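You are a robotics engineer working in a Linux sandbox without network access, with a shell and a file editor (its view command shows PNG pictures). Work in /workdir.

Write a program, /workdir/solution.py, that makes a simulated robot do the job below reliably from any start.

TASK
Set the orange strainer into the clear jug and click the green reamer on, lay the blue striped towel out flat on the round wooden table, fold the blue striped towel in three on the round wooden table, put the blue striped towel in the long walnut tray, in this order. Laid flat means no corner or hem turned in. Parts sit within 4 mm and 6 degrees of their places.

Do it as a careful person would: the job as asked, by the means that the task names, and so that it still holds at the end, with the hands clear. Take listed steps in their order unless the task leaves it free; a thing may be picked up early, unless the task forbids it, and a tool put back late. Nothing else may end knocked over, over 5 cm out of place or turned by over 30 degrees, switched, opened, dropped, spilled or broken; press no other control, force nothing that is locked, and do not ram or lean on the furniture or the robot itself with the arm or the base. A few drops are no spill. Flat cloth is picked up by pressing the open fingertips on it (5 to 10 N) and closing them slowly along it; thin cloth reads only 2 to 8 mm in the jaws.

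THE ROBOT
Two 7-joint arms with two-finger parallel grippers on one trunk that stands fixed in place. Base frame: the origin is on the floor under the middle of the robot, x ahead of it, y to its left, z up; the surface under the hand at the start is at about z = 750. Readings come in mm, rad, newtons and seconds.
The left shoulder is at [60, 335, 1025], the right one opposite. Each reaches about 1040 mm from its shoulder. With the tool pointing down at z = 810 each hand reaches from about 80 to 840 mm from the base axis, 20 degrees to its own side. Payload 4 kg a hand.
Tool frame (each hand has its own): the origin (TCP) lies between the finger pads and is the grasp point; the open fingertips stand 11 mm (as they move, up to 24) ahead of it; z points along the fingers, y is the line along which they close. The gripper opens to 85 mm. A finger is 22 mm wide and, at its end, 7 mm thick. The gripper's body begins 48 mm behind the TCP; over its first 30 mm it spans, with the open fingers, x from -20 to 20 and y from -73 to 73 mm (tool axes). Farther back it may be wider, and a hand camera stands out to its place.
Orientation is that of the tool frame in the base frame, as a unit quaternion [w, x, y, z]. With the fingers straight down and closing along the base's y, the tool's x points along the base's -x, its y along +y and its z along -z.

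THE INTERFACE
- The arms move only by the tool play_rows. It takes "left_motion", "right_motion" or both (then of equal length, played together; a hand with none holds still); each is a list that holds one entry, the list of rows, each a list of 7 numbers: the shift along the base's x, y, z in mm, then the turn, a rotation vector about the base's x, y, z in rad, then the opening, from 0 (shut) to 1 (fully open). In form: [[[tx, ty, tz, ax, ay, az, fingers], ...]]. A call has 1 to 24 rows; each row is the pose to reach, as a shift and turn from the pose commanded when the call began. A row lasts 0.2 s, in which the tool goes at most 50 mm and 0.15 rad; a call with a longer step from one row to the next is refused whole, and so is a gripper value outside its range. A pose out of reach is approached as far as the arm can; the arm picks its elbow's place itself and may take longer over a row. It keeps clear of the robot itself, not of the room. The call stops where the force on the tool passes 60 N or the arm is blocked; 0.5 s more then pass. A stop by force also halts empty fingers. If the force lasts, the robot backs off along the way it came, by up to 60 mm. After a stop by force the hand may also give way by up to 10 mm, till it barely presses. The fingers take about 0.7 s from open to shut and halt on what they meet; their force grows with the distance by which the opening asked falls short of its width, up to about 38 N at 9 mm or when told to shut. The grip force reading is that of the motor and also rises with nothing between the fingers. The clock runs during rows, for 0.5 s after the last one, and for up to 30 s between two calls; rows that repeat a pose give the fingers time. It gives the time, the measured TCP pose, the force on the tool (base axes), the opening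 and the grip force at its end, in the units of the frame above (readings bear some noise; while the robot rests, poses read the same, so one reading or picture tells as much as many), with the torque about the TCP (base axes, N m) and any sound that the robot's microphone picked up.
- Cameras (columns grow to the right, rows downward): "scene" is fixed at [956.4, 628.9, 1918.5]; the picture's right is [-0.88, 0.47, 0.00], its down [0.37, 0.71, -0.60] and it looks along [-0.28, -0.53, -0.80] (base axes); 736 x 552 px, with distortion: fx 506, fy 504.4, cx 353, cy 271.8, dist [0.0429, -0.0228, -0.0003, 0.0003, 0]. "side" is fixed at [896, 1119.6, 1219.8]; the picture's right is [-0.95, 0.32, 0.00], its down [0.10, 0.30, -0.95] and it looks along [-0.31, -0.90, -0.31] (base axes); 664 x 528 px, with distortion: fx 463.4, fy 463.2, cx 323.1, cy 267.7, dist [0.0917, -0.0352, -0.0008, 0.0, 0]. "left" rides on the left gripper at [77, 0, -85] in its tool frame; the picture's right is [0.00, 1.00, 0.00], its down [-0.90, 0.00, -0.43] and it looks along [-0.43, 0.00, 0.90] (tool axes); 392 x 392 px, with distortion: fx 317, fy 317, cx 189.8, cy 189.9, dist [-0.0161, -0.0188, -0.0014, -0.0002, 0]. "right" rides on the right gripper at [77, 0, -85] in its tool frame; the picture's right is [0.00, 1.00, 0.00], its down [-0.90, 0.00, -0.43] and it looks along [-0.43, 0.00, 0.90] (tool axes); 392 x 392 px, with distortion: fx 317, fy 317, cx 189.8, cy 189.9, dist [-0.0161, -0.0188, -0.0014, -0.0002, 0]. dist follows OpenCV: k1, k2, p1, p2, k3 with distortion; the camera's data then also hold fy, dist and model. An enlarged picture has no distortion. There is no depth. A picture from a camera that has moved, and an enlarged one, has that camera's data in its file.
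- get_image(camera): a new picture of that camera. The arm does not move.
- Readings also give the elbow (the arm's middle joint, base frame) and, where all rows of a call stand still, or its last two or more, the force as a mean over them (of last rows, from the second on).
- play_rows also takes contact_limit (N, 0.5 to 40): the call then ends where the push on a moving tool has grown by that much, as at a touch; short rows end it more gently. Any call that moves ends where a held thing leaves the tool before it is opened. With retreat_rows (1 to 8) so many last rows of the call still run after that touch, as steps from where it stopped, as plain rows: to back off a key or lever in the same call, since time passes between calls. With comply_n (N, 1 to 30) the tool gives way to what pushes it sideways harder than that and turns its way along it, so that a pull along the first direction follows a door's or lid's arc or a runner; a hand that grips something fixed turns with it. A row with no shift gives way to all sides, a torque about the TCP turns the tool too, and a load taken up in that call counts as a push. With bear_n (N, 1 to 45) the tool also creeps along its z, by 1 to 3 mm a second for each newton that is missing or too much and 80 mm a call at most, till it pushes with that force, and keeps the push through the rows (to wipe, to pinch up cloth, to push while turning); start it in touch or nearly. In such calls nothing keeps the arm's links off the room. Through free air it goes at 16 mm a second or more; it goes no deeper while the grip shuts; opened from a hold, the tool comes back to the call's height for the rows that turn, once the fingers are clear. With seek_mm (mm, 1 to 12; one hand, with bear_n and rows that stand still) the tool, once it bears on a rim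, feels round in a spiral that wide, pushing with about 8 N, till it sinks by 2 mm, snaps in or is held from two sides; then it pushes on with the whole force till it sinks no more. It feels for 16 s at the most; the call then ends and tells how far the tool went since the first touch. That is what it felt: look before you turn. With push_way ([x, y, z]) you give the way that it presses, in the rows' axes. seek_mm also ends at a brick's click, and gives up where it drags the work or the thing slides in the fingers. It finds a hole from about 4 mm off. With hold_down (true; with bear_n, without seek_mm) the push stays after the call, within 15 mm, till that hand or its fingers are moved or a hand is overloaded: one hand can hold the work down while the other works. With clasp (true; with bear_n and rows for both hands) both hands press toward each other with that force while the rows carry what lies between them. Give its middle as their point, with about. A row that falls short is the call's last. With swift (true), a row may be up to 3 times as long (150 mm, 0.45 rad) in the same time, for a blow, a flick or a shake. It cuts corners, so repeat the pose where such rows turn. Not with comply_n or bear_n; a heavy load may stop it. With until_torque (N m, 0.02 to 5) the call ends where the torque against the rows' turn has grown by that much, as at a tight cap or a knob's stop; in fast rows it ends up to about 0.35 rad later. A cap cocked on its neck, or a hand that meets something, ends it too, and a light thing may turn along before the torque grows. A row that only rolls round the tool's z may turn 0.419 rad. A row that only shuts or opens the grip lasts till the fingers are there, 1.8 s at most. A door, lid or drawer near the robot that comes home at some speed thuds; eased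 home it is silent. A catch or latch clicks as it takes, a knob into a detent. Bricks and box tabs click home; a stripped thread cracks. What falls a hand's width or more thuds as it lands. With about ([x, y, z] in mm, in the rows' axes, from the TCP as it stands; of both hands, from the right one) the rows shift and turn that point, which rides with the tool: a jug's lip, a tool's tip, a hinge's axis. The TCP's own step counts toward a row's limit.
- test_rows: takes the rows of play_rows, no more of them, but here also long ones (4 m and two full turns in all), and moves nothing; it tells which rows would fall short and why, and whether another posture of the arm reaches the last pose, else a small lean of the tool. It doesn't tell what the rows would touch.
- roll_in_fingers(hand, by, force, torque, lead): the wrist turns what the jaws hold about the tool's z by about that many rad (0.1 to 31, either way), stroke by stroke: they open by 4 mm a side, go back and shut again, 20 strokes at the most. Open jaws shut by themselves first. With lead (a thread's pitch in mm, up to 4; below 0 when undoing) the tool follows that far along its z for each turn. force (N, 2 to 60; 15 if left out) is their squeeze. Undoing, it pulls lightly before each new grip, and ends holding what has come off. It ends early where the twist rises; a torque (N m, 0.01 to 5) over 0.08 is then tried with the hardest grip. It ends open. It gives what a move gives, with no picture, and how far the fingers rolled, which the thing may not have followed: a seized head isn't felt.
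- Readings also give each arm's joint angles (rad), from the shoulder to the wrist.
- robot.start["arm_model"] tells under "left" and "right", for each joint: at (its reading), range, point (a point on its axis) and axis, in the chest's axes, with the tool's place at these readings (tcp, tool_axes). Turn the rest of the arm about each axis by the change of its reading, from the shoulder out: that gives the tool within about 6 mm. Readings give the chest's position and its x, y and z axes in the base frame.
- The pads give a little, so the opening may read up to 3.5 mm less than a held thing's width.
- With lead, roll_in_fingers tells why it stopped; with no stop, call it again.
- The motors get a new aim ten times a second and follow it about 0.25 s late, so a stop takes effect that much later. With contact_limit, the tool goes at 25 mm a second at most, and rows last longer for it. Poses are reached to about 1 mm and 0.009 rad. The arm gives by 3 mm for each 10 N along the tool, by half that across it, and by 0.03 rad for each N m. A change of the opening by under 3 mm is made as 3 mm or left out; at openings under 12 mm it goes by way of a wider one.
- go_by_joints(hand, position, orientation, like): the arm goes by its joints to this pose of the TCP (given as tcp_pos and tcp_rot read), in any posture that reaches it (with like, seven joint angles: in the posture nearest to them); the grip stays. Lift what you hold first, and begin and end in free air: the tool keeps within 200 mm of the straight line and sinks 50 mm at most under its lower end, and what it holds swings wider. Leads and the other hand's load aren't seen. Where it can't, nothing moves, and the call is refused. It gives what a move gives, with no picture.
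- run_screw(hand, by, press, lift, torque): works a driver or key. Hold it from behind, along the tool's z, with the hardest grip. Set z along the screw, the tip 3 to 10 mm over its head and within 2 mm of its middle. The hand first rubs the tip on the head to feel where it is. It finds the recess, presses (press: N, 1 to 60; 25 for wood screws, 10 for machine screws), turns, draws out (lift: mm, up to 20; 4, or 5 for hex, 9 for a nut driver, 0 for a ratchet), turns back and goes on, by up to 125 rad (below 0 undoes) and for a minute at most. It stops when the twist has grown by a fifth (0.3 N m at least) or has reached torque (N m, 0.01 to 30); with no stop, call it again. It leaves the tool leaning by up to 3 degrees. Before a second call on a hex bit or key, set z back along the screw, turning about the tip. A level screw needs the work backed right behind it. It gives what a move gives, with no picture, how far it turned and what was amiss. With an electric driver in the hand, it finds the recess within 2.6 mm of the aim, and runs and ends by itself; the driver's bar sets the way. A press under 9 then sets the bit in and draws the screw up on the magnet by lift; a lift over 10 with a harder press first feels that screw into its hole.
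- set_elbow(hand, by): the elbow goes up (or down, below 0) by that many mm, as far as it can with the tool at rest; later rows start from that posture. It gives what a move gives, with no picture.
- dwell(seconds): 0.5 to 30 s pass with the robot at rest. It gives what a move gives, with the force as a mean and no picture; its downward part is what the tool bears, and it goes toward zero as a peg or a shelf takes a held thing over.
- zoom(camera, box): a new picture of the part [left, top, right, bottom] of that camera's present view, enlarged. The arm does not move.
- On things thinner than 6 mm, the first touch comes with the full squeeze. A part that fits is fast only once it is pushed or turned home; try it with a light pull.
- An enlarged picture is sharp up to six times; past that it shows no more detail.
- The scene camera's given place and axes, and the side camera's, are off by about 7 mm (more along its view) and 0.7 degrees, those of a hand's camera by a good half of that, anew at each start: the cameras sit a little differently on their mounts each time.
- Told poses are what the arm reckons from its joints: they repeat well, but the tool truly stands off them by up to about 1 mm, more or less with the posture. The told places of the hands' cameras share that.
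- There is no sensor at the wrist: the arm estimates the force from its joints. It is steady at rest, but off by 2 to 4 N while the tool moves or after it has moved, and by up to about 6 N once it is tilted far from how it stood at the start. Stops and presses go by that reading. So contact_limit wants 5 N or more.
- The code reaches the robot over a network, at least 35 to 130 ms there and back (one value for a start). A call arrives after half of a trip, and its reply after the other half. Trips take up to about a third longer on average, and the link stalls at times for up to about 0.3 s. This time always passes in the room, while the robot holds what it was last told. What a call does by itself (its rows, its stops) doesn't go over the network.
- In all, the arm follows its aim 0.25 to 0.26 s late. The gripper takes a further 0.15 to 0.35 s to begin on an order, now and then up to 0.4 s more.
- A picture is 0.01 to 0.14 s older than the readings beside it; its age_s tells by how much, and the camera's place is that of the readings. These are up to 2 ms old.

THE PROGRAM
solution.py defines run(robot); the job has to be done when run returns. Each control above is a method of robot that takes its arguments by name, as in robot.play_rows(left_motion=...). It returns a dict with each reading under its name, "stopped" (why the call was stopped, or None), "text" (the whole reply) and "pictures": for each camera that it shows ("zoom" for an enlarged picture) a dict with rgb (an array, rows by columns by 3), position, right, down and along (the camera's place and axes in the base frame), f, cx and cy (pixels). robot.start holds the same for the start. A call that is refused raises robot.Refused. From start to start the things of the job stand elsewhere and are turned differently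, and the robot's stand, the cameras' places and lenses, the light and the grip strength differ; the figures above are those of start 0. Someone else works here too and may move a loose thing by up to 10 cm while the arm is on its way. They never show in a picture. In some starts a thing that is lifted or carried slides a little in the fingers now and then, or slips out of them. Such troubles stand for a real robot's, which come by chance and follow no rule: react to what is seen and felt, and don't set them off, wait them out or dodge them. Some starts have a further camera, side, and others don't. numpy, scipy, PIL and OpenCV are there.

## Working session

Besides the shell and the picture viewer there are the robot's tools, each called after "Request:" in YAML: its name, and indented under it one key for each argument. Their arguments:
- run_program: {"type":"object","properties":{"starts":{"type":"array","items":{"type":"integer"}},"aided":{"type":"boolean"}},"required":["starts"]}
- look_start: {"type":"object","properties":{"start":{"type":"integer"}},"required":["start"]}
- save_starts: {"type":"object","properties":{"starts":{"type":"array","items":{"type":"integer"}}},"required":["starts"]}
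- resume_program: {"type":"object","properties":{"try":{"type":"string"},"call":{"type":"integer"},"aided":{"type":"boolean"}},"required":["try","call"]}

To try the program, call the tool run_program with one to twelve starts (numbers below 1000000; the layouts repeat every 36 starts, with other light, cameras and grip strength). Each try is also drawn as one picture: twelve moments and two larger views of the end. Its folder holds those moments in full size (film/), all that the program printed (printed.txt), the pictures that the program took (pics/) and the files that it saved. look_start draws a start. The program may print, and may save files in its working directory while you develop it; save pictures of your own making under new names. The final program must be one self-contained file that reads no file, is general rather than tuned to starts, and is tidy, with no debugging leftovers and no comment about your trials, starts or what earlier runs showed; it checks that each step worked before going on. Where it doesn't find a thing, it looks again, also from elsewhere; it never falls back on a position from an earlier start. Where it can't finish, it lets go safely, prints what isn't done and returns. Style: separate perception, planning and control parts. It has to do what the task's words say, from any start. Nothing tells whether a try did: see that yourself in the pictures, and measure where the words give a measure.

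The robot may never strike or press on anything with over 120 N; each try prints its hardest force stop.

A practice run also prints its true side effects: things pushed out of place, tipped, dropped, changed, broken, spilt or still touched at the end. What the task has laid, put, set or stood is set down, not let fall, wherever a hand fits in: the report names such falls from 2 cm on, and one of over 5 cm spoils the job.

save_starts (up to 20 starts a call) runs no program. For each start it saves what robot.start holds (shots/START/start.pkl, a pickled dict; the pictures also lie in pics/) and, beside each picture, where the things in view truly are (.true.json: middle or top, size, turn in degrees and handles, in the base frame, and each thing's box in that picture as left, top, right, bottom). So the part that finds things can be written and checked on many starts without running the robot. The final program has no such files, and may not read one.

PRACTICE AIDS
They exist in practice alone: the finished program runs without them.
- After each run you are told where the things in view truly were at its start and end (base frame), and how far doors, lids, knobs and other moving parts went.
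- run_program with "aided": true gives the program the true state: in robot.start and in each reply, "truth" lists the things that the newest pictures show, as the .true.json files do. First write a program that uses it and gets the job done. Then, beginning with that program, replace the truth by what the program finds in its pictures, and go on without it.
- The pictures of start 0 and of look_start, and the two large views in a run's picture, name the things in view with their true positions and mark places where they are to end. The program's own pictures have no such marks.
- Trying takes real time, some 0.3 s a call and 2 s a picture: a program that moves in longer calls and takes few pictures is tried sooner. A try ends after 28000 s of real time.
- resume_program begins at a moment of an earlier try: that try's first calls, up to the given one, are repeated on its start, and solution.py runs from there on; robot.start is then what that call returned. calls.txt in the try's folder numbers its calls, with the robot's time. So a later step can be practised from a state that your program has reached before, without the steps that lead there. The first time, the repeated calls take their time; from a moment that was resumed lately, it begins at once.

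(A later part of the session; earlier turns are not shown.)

```bash
cd /workdir && cat src/30_planning.py src/40_control.py src/50_base.py
```

```text
# ======================================================================================
# Planning
# ======================================================================================
# A pose is [x, y, z, yaw, lean x, lean y, opening]: the place of the shut fingertips, the heading
# of the camera's side of the upright hand, and the way and angle by which the fingers lean.

PLACE, HEIGHT, YAW, LEAN, OPENING = slice(0, 3), 2, 3, slice(4, 6), 6
UPPER_ARM, FOREARM = 421.0, 314.4
LONGEST_REACH, SHORTEST_REACH, MOST_WRIST_BEND, MOST_WRIST_ROLL = 722.0, 280.0, 108.0, 135.0
OUT_OF_BOUNDS = 1000.0
LEANS = np.array([(x, y) for x in range(-40, 85, 5) for y in range(-80, 85, 5) if np.hypot(x, y) <= 80], float)


def make_pose(place, yaw, lean=(0.0, 0.0), opening=FULL_OPENING):
    return np.array([*place, yaw, *lean, opening], float)


def altered(pose, shift=(0.0, 0.0, 0.0), **fields):
    """A copy of a pose, shifted and with the named fields (place, height, yaw, opening) set."""
    pose = pose.copy()
    for name, value in fields.items():
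        pose[dict(place=PLACE, height=HEIGHT, yaw=YAW, opening=OPENING)[name]] = value
    pose[:len(shift)] += shift
    return pose


def tool_axes(poses):
    """Rotation matrices of poses; their columns are the tool's x, y and z."""
    yaw, zero = poses[..., YAW], np.zeros(poses.shape[:-1])
    lean = Rotation.from_rotvec(np.radians(np.stack([poses[..., 5], -poses[..., 4], zero], axis=-1)))
    turn = Rotation.from_rotvec(np.radians(np.stack([zero, zero, yaw], axis=-1)))
    return (lean * turn).as_matrix() * vec(1, -1, -1)


def tool_centre(poses):
    return poses[..., PLACE] - FINGERTIP * tool_axes(poses)[..., 2]


def pose_from_reading(position, quaternion, opening, near_yaw):
    axes = Rotation.from_quat(np.roll(quaternion, -1)).as_matrix()
    lean = unit(axes[:2, 2]) * np.degrees(np.arccos(np.clip(-axes[2, 2], -1, 1)))
    pose = make_pose(position + FINGERTIP * axes[:, 2], 0.0, lean, opening)
    side = tool_axes(pose).T @ axes[:, 0]
    return altered(pose, yaw=near_yaw + wrap(-angle_of(side) - near_yaw))


def lowest_fingertip(pose):
    """Height of the lowest point of the fingertips."""
    x, y, z = tool_axes(pose)[2]
    opening = pose[OPENING]
    return pose[HEIGHT] + (fingertip_reach(opening) - FINGERTIP) * z - 11 * abs(x) - (opening / 2 + 5) * abs(y)


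def fingertips_at(pose, z):
    """The pose raised or lowered so that its lowest fingertip is at a height."""
    return altered(pose, (0, 0, z - lowest_fingertip(pose)))


def hand_spheres(opening):
    """Spheres (x, y, z, radius, in the tool frame) that fill the hand and wrist, fingertips first."""
    half, tip = opening / 2, fingertip_reach(opening)
    fingers = [(x, side * (half + y), z, radius)
               for y, z, width, radius in ((4, tip - 6, 6, 6), (5, tip - 19, 5, 7), (7, tip - 34, 4, 10),
                                           (15, tip - 50, 5, 14))
               for x in (-width, width) for side in (-1, 1)]
    palm = [(0, y * (36 + 0.2 * opening), z, 21) for y in (-1, -0.5, 0, 0.5, 1) for z in (-58, -80)]
    wrist = [(0, 0, -115, 41)] + [(0, 0, z, 47) for z in range(-150, -320, -32)]
    camera = [(80, y, -95, 24) for y in (-12, 12)] + [(50, 0, -115, 22)]
    return np.array(fingers + palm + wrist + camera, float)


def arm_joints(shoulder, poses):
    """Places of the raised elbow and of the wrist for poses."""
    wrist = poses[:, PLACE] - (FINGERTIP + WRIST) * tool_axes(poses)[..., 2] - shoulder
    span = norm(wrist)[:, None]
    outward = wrist / span
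    upward = UP - outward * outward[:, 2:]
    upward /= np.maximum(norm(upward), 1e-6)[:, None]
    run = (span ** 2 + UPPER_ARM ** 2 - FOREARM ** 2) / (2 * span)
    return shoulder + outward * run + upward * np.sqrt(np.maximum(UPPER_ARM ** 2 - run ** 2, 0)), shoulder + wrist


def penalty(margin, wanted):
    return (np.maximum(wanted - margin, 0) / wanted) ** 2 * 4 + OUT_OF_BOUNDS * (margin < 0)


class Planner:
    """Chooses hand poses and paths that the arms can reach and that keep clear of the things."""

    def __init__(self, shoulders):
        self.shoulders = shoulders
        self.obstacles = {}

    def surface(self, place):
        """Height of the table, or of the tray's floor, at a place."""
        return TABLE_Z + sum(block.wall for block in self.obstacles.values() if block.gap_in_plan(place) < 0)

    def bearing(self, hand, place):
        return float(angle_of(place[:2] - self.shoulders[hand][:2]))

    def reach_margin(self, hand, poses):
        elbow, wrist = arm_joints(self.shoulders[hand], poses)
        forearm, arm = (wrist - elbow) / FOREARM, wrist - self.shoulders[hand]
        bend = np.degrees(np.arccos(np.clip(np.sum(forearm * tool_axes(poses)[..., 2], axis=1), -1, 1)))
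        roll = np.abs(poses[:, YAW] - angle_of(arm))
        return np.min([LONGEST_REACH - norm(arm), norm(arm) - SHORTEST_REACH, 4 * (MOST_WRIST_BEND - bend),
                       4 * (MOST_WRIST_ROLL - roll), arm[:, 0] - 60, norm(arm[:, :2]) - 120], axis=0)

    def reaches(self, hand, place):
        poses, _ = self.leaning(make_pose(place, self.bearing(hand, place), opening=0), 0.0)
        return self.reach_margin(hand, poses).max() > 15

    def clearances(self, poses):
        """For the table and for each thing, the gaps between it and the hand in poses of one opening."""
        spheres = hand_spheres(poses[0, OPENING])
        centres = tool_centre(poses)[:, None] + np.einsum("nij,mj->nmi", tool_axes(poses), spheres[:, :3])
        gaps = [centres[:, 12:, 2] - TABLE_Z - spheres[12:, 3]]
        gaps += [block.gap(centres) - spheres[:, 3] for block in self.obstacles.values()]
        return np.array([gap.min(axis=1) for gap in gaps])

    def arm_spheres(self, hand, poses):
        """Centres, for each pose, and radii of spheres that roughly fill a whole arm."""
        elbow, wrist = arm_joints(self.shoulders[hand], poses)
        hand_parts = np.array([(0, 0, 0, 30), (0, -35, -65, 38), (0, 35, -65, 38), (75, 0, -95, 32), (0, 0, -130, 46),
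                               (0, 0, -190, 48), (0, 0, -250, 48)], float)
        centres = [tool_centre(poses)[:, None] + np.einsum("nij,mj->nmi", tool_axes(poses), hand_parts[:, :3])]
        for start, end in ((wrist, elbow), (elbow, self.shoulders[hand])):
            centres.append(start[:, None] + np.linspace(0, 0.8, 5)[:, None] * (end - start)[:, None])
        return np.concatenate(centres, axis=1), np.concatenate([hand_parts[:, 3], np.full(10, 55.0)])

    def arm_gap(self, hand, poses, other_pose):
        centres, radii = self.arm_spheres(hand, poses)
        others = self.arm_spheres(OTHER[hand], other_pose[None])[0][0]
        apart = cdist(centres.reshape(-1, 3), others).reshape(len(poses), len(radii), len(radii))
        return (apart - radii - radii[:, None]).min(axis=(1, 2))

    def costs(self, hand, poses, other_pose=None):
        """Cost of poses of one opening: small if they are upright, well in reach and well clear."""
        costs = ((norm(poses[:, LEAN]) / 45) ** 2 + penalty(self.reach_margin(hand, poses), 15)
                 + penalty(self.clearances(poses), 20).sum(axis=0))
        return costs if other_pose is None else costs + penalty(self.arm_gap(hand, poses, other_pose) - 10, 50)

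    def best(self, hand, choices, other_pose=None):
        """The cheapest of the choices (poses and their own costs), and its cost."""
        poses, own_costs = choices
        costs = self.costs(hand, poses, other_pose) + own_costs
        if costs.min() >= OUT_OF_BOUNDS:
            raise NoWay(f"the {hand} hand finds no way to {np.round(poses[0, PLACE])}")
        return poses[np.argmin(costs)], costs.min()

    def best_pair(self, choices):
        """Poses for both hands that keep clear of each other."""
        pairs = []
        for first in HANDS:
            pose, cost = self.best(first, choices[first])
            with suppress(StepFailed):
                second, more = self.best(OTHER[first], choices[OTHER[first]], pose)
                pairs.append((cost + more, {first: pose, OTHER[first]: second}))
        if not pairs:
            raise NoWay("the arms would be in each other's way")
        return min(pairs, key=lambda pair: pair[0])[1]

    def level_poses(self, hand, place, opening, most_tilt):
        """Poses at a place with both fingertips at one height: every heading, tilted forward or back."""
        bearing = self.bearing(hand, place)
        return np.array([make_pose(place, yaw, direction(yaw) * tilt, opening)
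                         for yaw in bearing + np.arange(-130, 131, 5)
                         for tilt in np.arange(-30, most_tilt + 1, 2)])

    def presses(self, hand, place, opening, heading_cost=np.zeros_like):
        """Choices of pose with the open fingertips on the table at a place."""
        poses = self.level_poses(hand, at_height(place, self.surface(place) + CLOTH_THICKNESS), opening, 58)
        poses[:, PLACE] += (FINGERTIP - fingertip_reach(opening)) * tool_axes(poses)[..., 2]
        poses[:, HEIGHT] += 11 * np.sin(np.radians(norm(poses[:, LEAN])))
        return poses, heading_cost(poses[:, YAW]) + ((poses[:, YAW] - self.bearing(hand, place)) / 200) ** 2

    def leaning(self, pose, lean):
        """Choices of lean for a pose, best near the given one."""
        poses = np.tile(pose, (len(LEANS), 1))
        poses[:, LEAN] = LEANS
        return poses, (norm(LEANS - lean) / 10) ** 2

    def looks(self, target, distance, heading, slant, opening):
        """Choices of pose whose camera looks at a target, best with that heading and slant from the vertical.

        A hand that is not open may hold something, and looks past it with the upper half of its picture.
        """
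        camera_tilt = np.degrees(np.arcsin(-CAMERA_AXIS[0])) - 14 * (opening < FULL_OPENING)
        sight = vec(-np.sin(np.radians(camera_tilt)), 0, np.cos(np.radians(camera_tilt)))
        turns, slants = (grid.ravel() for grid in np.meshgrid(np.arange(-60, 61, 10), np.arange(-20, 46, 2)))
        poses = np.array([make_pose(target, heading + turn, direction(heading + turn) * (camera_tilt + tilt), opening)
                          for turn, tilt in zip(turns, slants)])
        poses[:, PLACE] -= tool_axes(poses) @ (distance * sight + CAMERA_PLACE - FINGERTIP * UP)
        return poses, (turns / 12) ** 2 + ((slants - slant) / 4) ** 2

    def lean_along(self, hand, path, keep_end, other_path):
        """The path with its leans chosen anew; the first pose keeps its own, and so may the last."""
        change = np.sum((LEANS[:, None] - LEANS[None]) ** 2, axis=-1) / 60
        total, origins = np.sum((LEANS - path[0, LEAN]) ** 2, axis=-1) * 10, []
        for pose, other_pose in zip(path[1:], other_path[1:]):
            poses, _ = self.leaning(pose, 0.0)
            ways = total[None] + change
            origins.append(ways.argmin(axis=1))
            total = ways.min(axis=1) + self.costs(hand, poses, other_pose)
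        if keep_end:
            total = total + np.sum((LEANS - path[-1, LEAN]) ** 2, axis=-1) * 10
        chosen = [int(total.argmin())]
        for origin in origins[::-1]:
            chosen.append(origin[chosen[-1]])
        leaned = path.copy()
        leaned[1:, LEAN] = gaussian_filter1d(LEANS[chosen[::-1]], 0.7, axis=0, mode="nearest")[1:]
        if keep_end:
            leaned[-1] = path[-1]
        return leaned

    def paths(self, starts, waypoints, step, keep_end):
        """Paths of equal length for the hands, straight from waypoint to waypoint."""
        straight = subdivide({hand: np.array([starts[hand], *way]) for hand, way in waypoints.items()}, step, 6.0)
        paths = {}
        for hand in sorted(straight):
            other = OTHER[hand]
            other_path = paths.get(other, [None if other in straight else starts[other]] * len(straight[hand]))
            paths[hand] = self.lean_along(hand, straight[hand], keep_end, other_path)
        return paths


def subdivide(paths, step, turn):
    """Paths of equal length, with poses put between so that no step is over `step` mm and `turn` degrees."""
    counts = 1
    for path in paths.values():
        change = np.diff(path, axis=0)
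        angle = np.hypot(np.abs(change[:, YAW]) + 0.3 * norm(change[:, LEAN]), norm(change[:, LEAN]))
        counts = np.maximum(counts, np.ceil(np.maximum(norm(change[:, PLACE]) / step, angle / turn) - 1e-6))
    marks = np.concatenate([[0], np.cumsum(counts)])
    return {hand: np.stack([np.interp(np.arange(marks[-1] + 1), marks, column) for column in path.T], axis=-1)
            for hand, path in paths.items()}


def near_axis(angle, tolerance):
    """Cost of headings by how far they are from an axis, either way along it."""
    return lambda yaw: (wrap(yaw - angle, 180) / tolerance) ** 2


@dataclass
class Lane:
    """The free strip of table for the flat towel, from the middle of its near hem outward."""
    origin: np.ndarray
    angle: float

    @property
    def axis(self):
        return direction(self.angle)

    def at(self, along, left=0.0, height=0.0):
        return at_height(self.origin + along * self.axis + left * left_of(self.axis), TABLE_Z + height)

    def local(self, place):
        return vec(self.axis, left_of(self.axis)) @ (place[:2] - self.origin)


def choose_lane(table_centre, obstacles):
    """The lane that is nearest to the robot and clear of the table's edge and of all things."""
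    along, left = np.meshgrid(np.linspace(0, TOWEL_LENGTH, 16), np.linspace(-0.5, 0.5, 11) * TOWEL_WIDTH)
    best, best_cost = None, np.inf
    for angle in np.arange(-20, 21, 2):
        axis = direction(angle)
        towel = along.reshape(-1, 1) * axis + left.reshape(-1, 1) * left_of(axis)
        origins = table_centre + np.mgrid[-470:-330:5, -200:201:5].reshape(2, -1).T
        places = origins[:, None] + towel
        edge = TABLE_RADIUS - norm(places - table_centre).max(axis=1)
        cost = origins[:, 0] / 20 + (angle / 8) ** 2 + penalty(edge - 25, 20)
        for block in obstacles:
            cost += penalty(block.gap_in_plan(places).min(axis=1), 40)
        if cost.min() < best_cost:
            best, best_cost = Lane(origins[cost.argmin()], float(angle)), cost.min()
    return best


# ======================================================================================
# Control
# ======================================================================================

FAST, CARRY, SLOW = 45.0, 32.0, 12.0  # mm in a row
ROW_TURN, ROWS_IN_CALL = 8.0, 24
GIVE = 0.7  # mm by which the commanded pose must pass a surface for each newton
CLOTH_READING = 0.5


class Arms:
    """Moves the hands, keeps their commanded poses and reads their senses."""

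    def __init__(self, robot):
        self.robot, self.reading = robot, robot.start
        self.mount_error = {hand: np.zeros(6) for hand in HANDS}
        self.heard_click = False
        self.shoulders, self.pose = {}, {}
        chest, chest_axes = np.array(robot.start["chest position"]), np.array(robot.start["chest axes"])
        for hand in HANDS:
            model = robot.start["arm_model"][hand]
            self.shoulders[hand] = chest + np.array(model["point"][1]) @ chest_axes
            bearing = angle_of(np.array(self.reading[hand + "_tcp_pos"]) - self.shoulders[hand])
            roll = np.degrees(self.reading[hand + "_joint angles"][6]) * np.sign(model["axis"][6][2])
            self.pose[hand] = self.measured(hand, min(self.width(hand), FULL_OPENING), bearing + roll)

    def measured(self, hand, opening, near_yaw):
        return pose_from_reading(np.array(self.reading[hand + "_tcp_pos"]), self.reading[hand + "_tcp_rot"],
                                 opening, near_yaw)

    def width(self, hand):
        return self.reading[hand + "_gripper_width"]

    def force(self, hand):
        return np.array(self.reading[hand + "_contact_force"])

    def view(self, hand):
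        picture = self.robot.get_image(camera=hand)["pictures"][hand]
        return View.from_picture(picture, self.width(hand)).remounted(self.mount_error[hand])

    def _rows(self, hand, poses):
        start = self.pose[hand]
        turns = Rotation.from_matrix(tool_axes(poses) @ tool_axes(start).T).as_rotvec()
        fingers = np.clip(poses[:, OPENING:] / FULL_OPENING, 0, 1)
        return [np.hstack([tool_centre(poses) - tool_centre(start), turns, fingers]).tolist()]

    def _play(self, paths, options):
        motions = {hand + "_motion": self._rows(hand, poses) for hand, poses in paths.items()}
        try:
            self.reading = self.robot.play_rows(**motions, **options)
        except self.robot.Refused as refusal:
            raise StepFailed(f"a move was refused: {refusal}") from refusal
        for sound in re.findall(r"\b(snap|pop)\b", self.reading["text"].partition("heard")[2]):
            self.heard_click = sound == "snap"
        return self.reading["stopped"] or ""

    def _call(self, paths, options):
        """Plays up to one call's rows; tells whether they ended at a touch."""
        stopped = self._play(paths, options)
        fell_short, miss = "out of reach" in self.reading["text"], 0.0
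        for hand, poses in paths.items():
            goal = poses[-1]
            actual = self.measured(hand, goal[OPENING], goal[YAW])
            miss = max(miss, norm(actual[:OPENING] - goal[:OPENING]))
            self.pose[hand] = actual if stopped or fell_short else goal.copy()
        if "left the tool" in stopped:
            raise Slipped("what was held has slipped")
        if stopped and "contact_limit" in options:
            return True
        if stopped or miss > (6 if fell_short else 20):
            raise StepFailed(stopped or "an arm fell short of its path")
        return False

    def follow(self, paths, step=FAST, rest=0, **options):
        """Follows paths that begin at the present poses; tells whether a touch ended them."""
        paths = {hand: np.vstack([path[1:]] + [path[-1:]] * rest)
                 for hand, path in subdivide(paths, step, ROW_TURN).items()}
        count = len(next(iter(paths.values())))
        for rows in np.array_split(np.arange(count), -(-count // ROWS_IN_CALL)):
            if self._call({hand: path[rows] for hand, path in paths.items()}, options):
                return True
        return False

    def move(self, goals, step=FAST, **options):
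        """Goes straight to a pose, or through a list of poses, with each of the given hands."""
        return self.follow({hand: np.vstack([self.pose[hand], goal]) for hand, goal in goals.items()},
                           step, **options)

    def shift(self, hands, shift, step=FAST, **options):
        return self.move({hand: altered(self.pose[hand], shift) for hand in hands}, step, **options)

    def set_opening(self, hands, opening):
        self.move({hand: altered(self.pose[hand], opening=opening) for hand in hands})

    def adopt_reading(self, hand):
        """Takes the measured pose of a hand in free air for its commanded one."""
        self.pose[hand] = self.measured(hand, self.pose[hand][OPENING], self.pose[hand][YAW])

    def press_down(self, goals, newtons):
        """Lowers the hands to goals on a surface and trims their heights till each presses that hard."""
        free = {hand: self.force(hand)[2] for hand in goals}
        self.move({hand: altered(goal, (0, 0, -GIVE * newtons)) for hand, goal in goals.items()},
                  step=4, contact_limit=newtons + 4)
        for _ in range(3):
            missing = {hand: newtons - (self.force(hand)[2] - free[hand]) for hand in goals}
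            trims = {hand: altered(self.pose[hand], (0, 0, -0.8 * GIVE * lack))
                     for hand, lack in missing.items() if not -5 < lack < 2.5}
            if not trims:
                return
            self.move(trims)

    def lower_to_touch(self, hand, goal, newtons):
        """Lowers a hand toward a goal till it sinks no more; returns the height that it got to."""
        height = np.inf
        while self.move({hand: goal}, step=2, contact_limit=newtons) and self.pose[hand][HEIGHT] < height - 1:
            height = self.pose[hand][HEIGHT]
        return self.measured(hand, 0, 0)[HEIGHT]

    def bear(self, hand, newtons, **seeking):
        """Pushes straight down that hard and eases off again; returns the height that the hand got to."""
        stopped = self._play({hand: np.tile(self.pose[hand], (12, 1))},
                             dict(bear_n=newtons, push_way=[0, 0, -1], **seeking))
        self.adopt_reading(hand)
        if "left the tool" in stopped:
            raise Slipped("what was held has slipped")
        reached = self.pose[hand]
        if not stopped:
            self.pose[hand] = altered(reached, (0, 0, -GIVE * self.force(hand)[2]))
            self.move({hand: reached}, SLOW)
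        return reached[HEIGHT]

    def raise_elbow(self, hand):
        """Brings an elbow that has drifted aside back over its arm, where the planner counts on it."""
        sag = arm_joints(self.shoulders[hand], self.pose[hand][None])[0][0, 2] - self.reading[hand + "_elbow"][2]
        if sag > 30:
            self.reading = self.robot.set_elbow(hand=hand, by=float(sag))

    def holds(self, hand):
        return self.pose[hand][OPENING] == 0 and self.width(hand) > CLOTH_READING


# ======================================================================================
# The task
# ======================================================================================

TRAVEL_HEIGHT = 170.0


def report(failure):
    print(f"Trying anew: {failure}.")


class Workplace:
    """The robot with what it knows of the table and the things on it."""

    def __init__(self, robot):
        self.arms = Arms(robot)
        self.planner = Planner(self.arms.shoulders)
        self.table_centre = None

    def carry(self, waypoints, step=CARRY, keep_end=False):
        """Takes the hands through waypoints, leaning them as reach and clearance demand."""
        for hand in waypoints:
            self.arms.raise_elbow(hand)
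        self.arms.follow(self.planner.paths(self.arms.pose, waypoints, step, keep_end), step)

    def travel(self, goals, height=TRAVEL_HEIGHT, step=FAST):
        """Takes the hands up, over all things and down to their goals."""
        safe, waypoints = TABLE_Z + height, {}
        for hand, goal in goals.items():
            start = self.arms.pose[hand]
            waypoints[hand] = [altered(start, height=max(start[HEIGHT], safe)),
                               altered(goal, height=max(goal[HEIGHT], safe)), goal]
        self.carry(waypoints, step, keep_end=True)

    def rest_pose(self, hand):
        shoulder = self.arms.shoulders[hand]
        return make_pose(shoulder + vec(330, 90 * SIDE[hand], -20), 0.0)

    def rest(self):
        self.travel({hand: self.rest_pose(hand) for hand in HANDS})

    def choose(self, hand, choices):
        return self.planner.best(hand, choices, self.arms.pose[OTHER[hand]])[0]

    def look(self, hand, target, distance, heading, slant=0.0):
        """A view of a target; the other hand makes room unless it holds something."""
        other, goals = OTHER[hand], {}
        if not self.arms.holds(other) and norm(self.arms.pose[other] - self.rest_pose(other)) > 10:
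            goals[other] = self.rest_pose(other)
        holding = self.arms.holds(hand)
        choices = self.planner.looks(target, distance, heading, slant, 0.0 if holding else FULL_OPENING)
        goals[hand] = self.planner.best(hand, choices, goals.get(other, self.arms.pose[other]))[0]
        self.travel(goals, *((0.0, CARRY) if holding else ()))
        return self.arms.view(hand)

    def survey(self):
        """Finds the table and its two trays, from ever more places till all are found."""
        views = []
        for ahead, lefts in ((600, (60, -240, -540)), (800, (-560, -200, 160)), (420, (300, -50, -400))):
            for target in (vec(ahead, left, TABLE_Z) for left in lefts):
                views.append(self.look("right", target, 620, 0.7 * self.planner.bearing("right", target)))
            try:
                self.table_centre = find_table(views, vec(700, 0))
                for name, tray in (("press tray", PRESS_TRAY), ("walnut tray", WALNUT_TRAY)):
                    self.planner.obstacles[name] = find_tray(views, self.table_centre, 450, **tray)
                return
            except StepFailed as failure:
                report(failure)
        raise StepFailed("the table with its two trays was not found")

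    def relocate_tray(self, name, kind):
        """Looks where a tray is by now."""
        for distance, slant in ((480, 0), (620, 12), (620, 24)):
            known = at_height(self.planner.obstacles[name].centre, TABLE_Z)
            view = self.look("right", known, distance, self.planner.bearing("right", known), slant)
            with suppress(StepFailed):
                self.planner.obstacles[name] = find_tray([view], known, 150, **kind)
                return self.planner.obstacles[name]
        raise StepFailed(f"the {name} was not found")
```

```bash
cd /workdir && cat src/20_camera.py src/22_towel.py; cat tools/build.sh dev/hooks.py dev/t1.py dev/t2.py dev/p1.py
```

```text
# ======================================================================================
# Perception
# ======================================================================================

@dataclass
class View:
    """A picture of a hand camera with that camera's place and lens."""
    rgb: np.ndarray
    position: np.ndarray
    axes: np.ndarray
    focal: np.ndarray
    middle: np.ndarray
    distortion: np.ndarray
    opening: float

    @staticmethod
    def from_picture(picture, opening):
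        axes = np.array([picture["right"], picture["down"], picture["along"]], float)
        return View(np.asarray(picture["rgb"]), np.array(picture["position"], float), axes,
                    vec(picture["f"], picture.get("fy", picture["f"])), vec(picture["cx"], picture["cy"]),
                    np.array(picture.get("dist", np.zeros(5)), float), opening)

    def remounted(self, error):
        """The same view with the camera shifted (mm) and turned (degrees) in its own axes."""
        turn = Rotation.from_rotvec(np.radians(error[3:])).as_matrix()
        return replace(self, position=self.position + error[:3] @ self.axes, axes=turn.T @ self.axes)

    def to_pixels(self, local):
        depth = np.maximum(local[..., 2], 1.0)
        x, y = np.clip(local[..., 0] / depth, -1.2, 1.2), np.clip(local[..., 1] / depth, -1.2, 1.2)
        k1, k2, p1, p2, k3 = self.distortion
        r2 = x * x + y * y
        gain = 1 + r2 * (k1 + r2 * (k2 + r2 * k3))
        bent = np.stack([x * gain + 2 * p1 * x * y + p2 * (r2 + 2 * x * x),
                         y * gain + p1 * (r2 + 2 * y * y) + 2 * p2 * x * y], axis=-1)
        return bent * self.focal + self.middle

    def project(self, points):
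        return self.to_pixels((points - self.position) @ self.axes.T)

    def shows(self, points):
        columns, rows = self.project(points).T
        return map_coordinates(self.free_pixels(), [rows, columns], order=0).all()

    def free_pixels(self):
        """Mask of the pixels that the hand's own fingers leave free."""
        free = np.full(self.rgb.shape[:2], 255, np.uint8)
        right = vec(0, 1, 0)
        axes = np.array([right, np.cross(CAMERA_AXIS, right), CAMERA_AXIS])
        half, tip = self.opening / 2, fingertip_reach(self.opening)
        sections = ((tip + 3, 14, -3, 10), (tip - 38, 14, -3, 16), (-48, 22, -3, 34))
        for side in (-1, 1):
            points = np.array([(x, side * (half + y), z) for z, width, inner, outer in sections
                               for x in (-width, width) for y in (inner, outer)])
            pixels = self.to_pixels((points - CAMERA_PLACE) @ axes.T)
            cv2.fillConvexPoly(free, cv2.convexHull(pixels.astype(np.int32)), 0)
        return free


def fingertip_reach(opening):
    """How far the fingertips stand ahead of the TCP at an opening."""
    return np.interp(opening, [0, 20, 40, 60, 75, 85], [24.3, 23.8, 22.0, 18.6, 14.7, 11.0])


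@dataclass
class Grid:
    """A square raster on a level plane; its rows run along x and its columns along y."""
    centre: np.ndarray
    half: float
    cell: float
    z: float

    def place(self, index):
        return np.asarray(index, float) * self.cell + self.centre[:2] - self.half

    def index(self, place):
        return (np.asarray(place)[..., :2] - self.centre[:2] + self.half) / self.cell

    def places(self):
        count = int(2 * self.half / self.cell) + 1
        return self.place(np.moveaxis(np.indices((count, count)), 0, -1))

    def sample(self, raster, places):
        return map_coordinates(raster, np.moveaxis(self.index(places), -1, 0), order=1, mode="nearest")

    def draw(self, view):
        """The view as seen from straight above, and the mask of the cells that it shows."""
        places = self.places()
        pixels = view.project(np.dstack([places, np.full(places.shape[:2], self.z)])).astype(np.float32)
        image = cv2.remap(view.rgb, pixels, None, cv2.INTER_CUBIC, borderMode=cv2.BORDER_REPLICATE)
        shown = cv2.remap(view.free_pixels(), pixels, None, cv2.INTER_LINEAR) == 255
        return image.astype(np.float32), shown


def blur(raster, sigma):
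    return cv2.GaussianBlur(raster.astype(np.float32), (0, 0), sigma)


def distance_to(mask):
    return cv2.distanceTransform((~mask).astype(np.uint8), cv2.DIST_L2, 5)


def largest_patch(mask):
    count, labels, stats, _ = cv2.connectedComponentsWithStats(mask.astype(np.uint8))
    return labels == 1 + np.argmax(stats[1:, cv2.CC_STAT_AREA]) if count > 1 else mask


def gradient(channel):
    """Complex gradient of a raster: the real part along x, the imaginary part along y."""
    along_x, along_y = np.gradient(channel, axis=(0, 1))
    return along_x + 1j * along_y


# ---------------------------------------------------------------- the towel

def blueness(image):
    red, blue = blur(image[..., 0], 0.8), blur(image[..., 2], 0.8)
    return (blue - red) / (blue + red + 20)


def towel_mask(image, shown, on_wood, cell):
    """Cells with towel in one top view: its blue stripes, and what is pale on the wood right beside them."""
    tone = blueness(image)
    blue = (tone > 0.17) & (image[..., 2] > 60) & shown
    blue = cv2.morphologyEx(blue.astype(np.uint8), cv2.MORPH_OPEN, np.ones((3, 3), np.uint8)) > 0
    away = distance_to(blue) * cell
    between = distance_to(away > 12) * cell > 12
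    stripes, around = between & (away > 3), shown & (away > 20) & (away < 60)
    if stripes.sum() * cell ** 2 < 200 or not around.any():
        return np.zeros_like(blue)
    white, wood = np.median(tone[stripes]), np.percentile(tone[around], 35)
    bright = image.mean(axis=2) > 0.5 * np.median(image[stripes])
    pale = (tone > (white + wood) / 2) & bright & (away < 14) & on_wood
    return blue | between | pale


@dataclass
class Corner:
    """A convex corner of the towel's outline; its short hem is to the left of `inward` if `hem_side` is 1."""
    place: np.ndarray
    inward: np.ndarray
    hem_side: int
    hemmed: bool
    index: int

    def heading(self, from_hem):
        """The direction at an angle from the short hem, counted over the cloth."""
        return float(angle_of(self.inward)) + self.hem_side * (45 - from_hem)


@dataclass
class Hem:
    """A stretch of the outline that runs across the stripes; seen from inside, `left` is its left end."""
    left: np.ndarray
    right: np.ndarray
    inward_left: np.ndarray
    inward_right: np.ndarray
    length: float

    @property
    def middle(self):
        return (self.left + self.right) / 2


class TowelShape:
    """The towel as it lies, from the outline that all given views agree on."""

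    def __init__(self, views, centre, z, pale_tray):
        self.grid = Grid(np.asarray(centre, float), 450.0, 1.0, z)
        on_wood = pale_tray.gap_in_plan(self.grid.places()) > 5
        drawn = [self.grid.draw(view) for view in views]
        shown = np.any([seen for _, seen in drawn], axis=0)
        agreed = np.all([towel_mask(image, seen, on_wood, 1.0) | ~seen for image, seen in drawn], axis=0)
        mask = blur(agreed & shown, 1.5) > 0.5
        mask = largest_patch(distance_to(distance_to(mask) > 7) > 7)
        if mask.sum() < 4000:
            raise StepFailed("the towel is not in view")
        contour = max(cv2.findContours(mask.astype(np.uint8), cv2.RETR_EXTERNAL, cv2.CHAIN_APPROX_NONE)[0], key=len)
        self.mask = cv2.drawContours(np.zeros(mask.shape, np.uint8), [contour], 0, 1, -1) > 0
        self.area = float(self.mask.sum())
        self.centre = self.grid.place(np.argwhere(self.mask).mean(axis=0))
        self.outline = even_outline(self.grid.place(contour[:, 0, ::-1]))
        self.cut = self.grid.sample(distance_to(~shown), self.outline) < 4
        inner = distance_to(~self.mask) > 5
        field = sum(gradient(blueness(image)) ** 2 * (seen & inner) for image, seen in drawn)
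        self.stripes = blur(field.real, 9) + 1j * blur(field.imag, 9)
        self.corners = self._find_corners()

    def stripe_angle(self, places):
        return np.degrees(np.angle(self.grid.sample(self.stripes, np.atleast_2d(places)))) / 2 + 90

    def _stretch(self, index, first, last):
        return self.outline[(index + np.arange(min(first, last), max(first, last) + 1)) % len(self.outline)]

    def _find_corners(self):
        before = self.outline - np.roll(self.outline, 18, axis=0)
        turning = wrap(angle_of(np.roll(before, -18, axis=0)) - angle_of(before))
        peaks = (turning > 40) & np.all([turning >= np.roll(turning, k) for k in range(-14, 15)], axis=0)
        return [self._describe_corner(index) for index in np.flatnonzero(peaks) if not self.cut[index]]

    def _describe_corner(self, index):
        place = self.outline[index]
        sides = [fit_line(self._stretch(index, 8 * sign, 45 * sign), place) for sign in (1, -1)]
        (p, u, rough_u), (q, v, rough_v) = sides
        spread = float((angle_of(v) - angle_of(u)) % 360)
        if 50 < spread < 130:
            crossing = p + u * np.linalg.solve(np.column_stack([u, -v]), q - p)[0]
            place = crossing if norm(crossing - place) < 8 else place
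        inward = direction(angle_of(u) + spread / 2)
        stripes = wrap(self.stripe_angle(place + 30 * inward)[0] - angle_of(inward), 180)
        hemmed = abs(spread - 90) < 15 and abs(abs(stripes) - 45) < 15 and max(rough_u, rough_v) < 1.5
        return Corner(place, inward, 1 if stripes < 0 else -1, hemmed, int(index))

    def hems(self):
        """The stretches from corner to corner that run across the stripes all the way."""
        found = []
        for first, second in zip(self.corners, self.corners[1:] + self.corners[:1]):
            length = (second.index - first.index) % len(self.outline)
            if length < 120:
                continue
            points = self._stretch(first.index, 12, length - 12)
            tangents = (points[24:] - points[:-24]) / 24
            crossing = self.stripe_angle(points[12:-12] + 14 * left_of(tangents)) - angle_of(tangents)
            if np.mean(np.abs(wrap(crossing, 180)) > 65) > 0.85:
                found.append(Hem(first.place, second.place, unit(left_of(tangents[0])),
                                 unit(left_of(tangents[-1])), float(length)))
        return found

    def rectangle(self):
        """The smallest rectangle round the towel; its first side is the one along the stripes."""
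        centre, size, angle = cv2.minAreaRect(self.outline.astype(np.float32))
        stripes = np.degrees(np.angle(self.stripes[self.mask].sum())) / 2 + 90
        if abs(wrap(angle - stripes, 180)) > 45:
            size, angle = size[::-1], angle + 90
        return Block(np.array(centre), size, wrap(angle, 180), self.grid.z, 0.0)

    def farthest_from(self, place):
        """The outline's farthest point from a place, as a corner."""
        index = int(np.argmax(norm(self.outline - place[:2])))
        if self.cut[index]:
            raise StepFailed("the end of the towel is not in view")
        return self._describe_corner(index)


def four_sides(shape):
    """Lengths of the four straight sides that fit the outline best, those along the stripes first, and how far
    the outline stays inside of them at the worst."""
    box = shape.rectangle()
    local, lines = box.local(shape.outline), []
    for quarter in range(4):
        normal = direction(90.0 * quarter)
        depth, width = box.size[quarter % 2] / 2, box.size[1 - quarter % 2] / 2
        near = local[(local @ normal > depth - 45) & (np.abs(local @ left_of(normal)) < width - 30)]
        if len(near) < width:
            return np.zeros(4), np.inf
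        line = np.polyfit(near @ left_of(normal), near @ normal, 1)
        for _ in range(3):
            kept = near[near @ normal > np.polyval(line, near @ left_of(normal)) - 2]
            line = np.polyfit(kept @ left_of(normal), kept @ normal, 1)
        lines.append((normal - line[0] * left_of(normal), line[1]))
    corners = np.array([np.linalg.solve([a, b], [p, q]) for (a, p), (b, q) in zip(lines, lines[1:] + lines[:1])])
    sides = np.roll(corners, -1, axis=0) - corners
    border = (corners + np.linspace(0, 1, 60)[:, None, None] * sides).reshape(-1, 2)
    return norm(sides)[[0, 2, 1, 3]], cdist(border, local).min(axis=1).max()


def is_flat(shape):
    sides, gap = four_sides(shape)
    return not shape.cut.any() and gap < 10 and min(sides[:2]) > TOWEL_LENGTH - 9 and min(sides[2:]) > TOWEL_WIDTH - 8


def is_folded(shape):
    length, width = shape.rectangle().size
    return (not shape.cut.any() and 135 < length < 182 and TOWEL_WIDTH - 25 < width < TOWEL_WIDTH + 25
            and shape.area > 0.85 * length * width)


def even_outline(points):
    """A closed outline, smoothed, anticlockwise and with a point at every mm."""
    points = gaussian_filter1d(points, 1.5, axis=0, mode="wrap")
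    if np.sum(left_of(points) * np.roll(points, -1, axis=0)) < 0:
        points = points[::-1]
    points = np.vstack([points, points[:1]])
    run = np.concatenate([[0], np.cumsum(norm(np.diff(points, axis=0)))])
    return np.stack([np.interp(np.arange(0, run[-1]), run, column) for column in points.T], axis=-1)


def fit_line(points, origin):
    """Middle, direction away from the origin, and roughness of a row of points."""
    middle = points.mean(axis=0)
    along = np.linalg.svd(points - middle, full_matrices=False)[2][0]
    along = along if along @ (middle - origin) > 0 else -along
    return middle, along, float(np.std((points - middle) @ left_of(along)))


#!/bin/bash
cd /workdir
if [ -z "$1" ]; then cat src/*.py | sed -e :a -e '/^\n*$/{$d;N;ba' -e '}' > solution.py; else cat src/*.py dev/hooks.py dev/claim.py dev/$1.py > solution.py; fi
python3 -m py_compile solution.py && wc -l solution.py; date +%T

# ---------------- dev hooks
import traceback,time as _time,builtins,json as _json
np.set_printoptions(precision=1,suppress=True,linewidth=220)
_log=open('log.txt','w')
def log(*a):
    _log.write(' '.join(map(str,a))+'\n'); _log.flush()
_st=dict(n=0,truth={},clock=0,pics=0,shape=0,depth=0)
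class Spy:
    def __init__(s,robot):
        s._r=robot; s.start=robot.start; s.start.setdefault('arm_model',{'left': {'point': [[60.0, 330.0, -128.4], [60.1, 335.4, 0.0], [117.9, 340.2, 202.4], [172.1, 333.2, 405.6], [342.5, 217.8, 371.9], [430.7, 161.8, 354.3], [430.6, 161.7, 186.8]], 'axis': [[0.0, 0.0, -1.0], [0.0273, 0.9996, 0.0], [0.2735, -0.0075, 0.9619], [0.51, 0.849, -0.1384], [0.8332, -0.5275, -0.166], [0.535, 0.8449, 0.0002], [-0.0002, 0.0004, -1.0]]}, 'right': {'point': [[60.0, -330.0, -128.4], [59.5, -335.4, 0.0], [124.8, -347.9, 199.7], [187.0, -349.1, 400.8], [349.1, -218.5, 387.8], [433.3, -154.6, 380.5], [432.9, -154.4, 213.0]], 'axis': [[0.0, 0.0, 1.0], [0.0936, 0.9956, 0.0], [-0.3133, 0.0295, -0.9492], [-0.5777, 0.7874, 0.2151], [-0.7953, -0.6023, 0.0688], [-0.6037, 0.7972, 0.0008], [0.0014, 0.0, 1.0]]}}); s.Refused=robot.Refused; s._t(robot.start)
    def _t(s,r):
        for t in r.get('truth',[]): _st['truth'][t['name']]=t
        _st['clock']=r.get('clock',_st['clock'])
    def __getattr__(s,name):
        f=getattr(s._r,name)
        def g(**kw):
            r=f(**kw); _st['n']+=1; s._t(r)
            if name=='play_rows':
                hs=[h for h in HANDS if h+'_motion' in kw]
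                extra=[l for l in r['text'].split('\n') if l and not l.startswith(('clock','left_','right_','chest','left joints','right joints'))]
                log('    %3d %6.1f n%d'%(_st['n'],r['clock'],len(kw[hs[0]+'_motion'][0])),*['| %s %s F%s w%.1f g%.0f s%.0f'%(h[0],np.array(r[h+'_tcp_pos']),np.array(r[h+'_contact_force']),r[h+'_gripper_width'],r[h+'_gripper_force'],swivel(r,h)) for h in hs],*[(e.split(';')[0] if 'as was asked' in e else e).replace('the force on the tool changed by as much as was asked','CONTACT')[:260] for e in extra])
                if extra and 'CONTACT' not in str(extra) and 'as was asked' not in str(extra): log('      J',*[np.degrees(r[h+'_joint angles']).round() for h in HANDS],*[np.array(r[h+'_elbow']) for h in HANDS])
            elif name=='set_elbow': log('    %3d %6.1f elbow %s %.0f -> s%.0f'%(_st['n'],r['clock'],kw['hand'],kw['by'],swivel(r,kw['hand'])),r['stopped'] or '')
            return r
        return g
def swivel(r,h):
    S=vec(60,335*SIDE[h],1025); z=Rotation.from_quat(np.roll(r[h+'_tcp_rot'],-1)).as_matrix()[:,2]
    u=unit(np.array(r[h+'_tcp_pos'])-WRIST*z-S); up=unit(UP-u*u[2]); e=np.array(r[h+'_elbow'])-S
    return np.degrees(np.arctan2(e@np.cross(up,u),e@up))
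def towel_truth():
    t=_st['truth'].get('blue striped towel')
    return 'T%s top%d open%.2f'%(np.array(t['own_corners']).astype(int).tolist(),t['top_z'],t['lies_open']) if t else ''
def trace(cls,*names):
    for name in names:
        def mk(f,name):
            def g(self,*a,**k):
                log('>> %s call %d t%.0f'%(name,_st['n'],_st['clock']))
                try: r=f(self,*a,**k)
                except Exception as e:
                    log('!! %s: %r'%(name,e)); raise
                if isinstance(r,(bool,np.bool_)): log('== %s -> %s'%(name,r))
                return r
            return g
        if hasattr(cls,name): setattr(cls,name,mk(getattr(cls,name),name))
_init=TowelShape.__init__
def _shape_init(S,views,*a):
    _init(S,views,*a); _st['shape']+=1
    im,seen=S.grid.draw(views[0]); im2,seen2=S.grid.draw(views[-1]); im[~seen]=im2[~seen]; seen=seen|seen2
    im=(np.clip(im,0,255)*(0.5+0.5*seen[...,None])).astype(np.uint8)
    px=lambda p:tuple(int(round(v)) for v in np.clip(S.grid.index(p),0,900)[::-1])
    for p,c in zip(S.outline,S.cut): cv2.circle(im,px(p),1,(255,0,255) if c else (255,255,0),-1)
    for c in S.corners: cv2.circle(im,px(c.place),8,(0,255,0) if c.hemmed else (255,0,0),2)
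    for h in S.hems(): cv2.line(im,px(h.left),px(h.right),(0,255,255),2)
    r=S.rectangle(); im=np.ascontiguousarray(im[110:-110,170:-170][::-1,::-1])
    q,g=four_sides(S); txt='A%.3f %.0fx%.0f q%.0fx%.0f/%.0f h%s'%(S.area/135000,*r.size,min(q[:2]),min(q[2:]),g,[int(h.length) for h in S.hems()])
    cv2.putText(im,'#%d '%(_st['shape'])+txt.split(' h')[0],(5,55),0,0.85,(255,255,0),2)
    cv2.imwrite('shape%02d.jpg'%_st['shape'],im[...,::-1])
    log('## shape',_st['shape'],txt,'cut',int(S.cut.sum()),[(c.place.astype(int).tolist(),c.hem_side,int(c.hemmed)) for c in S.corners][:6],towel_truth())
TowelShape.__init__=_shape_init
trace(TowelWork,'draw_out','find_other_end','lay_doubled','lay_outward','lay_inward','spread','pull_straight','put_down_what_is_held','pinch','fold','stow','let_go')
def truth_place(robot):
    T=_st['truth']; w=Workplace(robot); C=np.array(T['round wooden table']['top'])[:2]; w.table_centre=C
    w.planner.obstacles={'walnut tray':Block(C+[-112,-275],(370.,220.),0,775,wall=5),'press tray':Block(C+[-177,280],(180.,180.),0,762,wall=4),
        'jug':Block.cylinder(C+[-217,240],32,830),'reamer':Block.cylinder(C+[-217,240],15,860)}
    return w
trace(PressWork,'calibrate','take','set_on_base','press_reamer_down','put_back','release','locate','right_up')
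_np=PressWork.note_parts
def _note_parts(self,view,*a):
    seen=_np(self,view,*a); T=_st['truth']; N={JUG:'press jug',STRAINER:'press strainer',REAMER:'reamer'}
    log('   parts',*['%s %s%s'%(p.name[0],self.feet[p],(' e%s'%(self.feet[p]+UP*p.height/2-T[N[p]]['centre']) if N[p] in T else '')) for p in seen],'|',_st.pop('scores',''))
    return seen
PressWork.note_parts=_note_parts
_pf=Part.find
def _find(self,*a):
    r=_pf(self,*a); _st['scores']=_st.get('scores','')+' %s%.2f'%(self.name[0],r[1]); return r
Part.find=_find
_fm=fit_mount
def fit_mount(v,s):
    r=_fm(v,s); log('   mount',r[0],'%.2f'%r[1],[len(x) for x in s],_st.pop('scores','')); return r
def report(f): log('FAILED',f); print('Trying anew:',f)
def run(robot):
    robot=Spy(robot); w=truth_place(robot)
    tw=TowelWork(w); log('lane',tw.lane.origin-w.table_centre,tw.lane.angle)
    for i in range(9):
        try:
            if _st['clock']>380: tw.observe(); break
            if tw.next_step(): log('STOWED'); break
            if tw.done==2: tw.observe(); break
        except StepFailed as e:
            log('FAILED',e); tw.put_down_what_is_held()
def closeups(tw,r):
    pass
def run(robot):
    global HEM_LEAN,HEM_RELEASE_HEIGHT
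    robot=Spy(robot); w=truth_place(robot); v=claim()
    HEM_LEAN,HEM_RELEASE_HEIGHT=[(40,10),(40,20),(25,18),(55,8)][v%4]
    log('Variant',HEM_LEAN,HEM_RELEASE_HEIGHT)
    tw=TowelWork(w)
    for i in range(9):
        try:
            s=tw.observe()
            if _st['clock']>250: break
            if is_flat(s): log('FLAT'); tw.pull_way=0
            tw.flatten_once(s)
        except StepFailed as e:
            log('FAILED',e); tw.put_down_what_is_held()
def run(robot):
    robot=Spy(robot); w=Workplace(robot); w.survey()
    log('table',w.table_centre,[(k,b.centre-w.table_centre,b.angle) for k,b in w.planner.obstacles.items()])
    try: PressWork(w).assemble(); log('PRESS DONE')
    except StepFailed as e: print('not done',e)
    robot.get_image(camera='scene')
```

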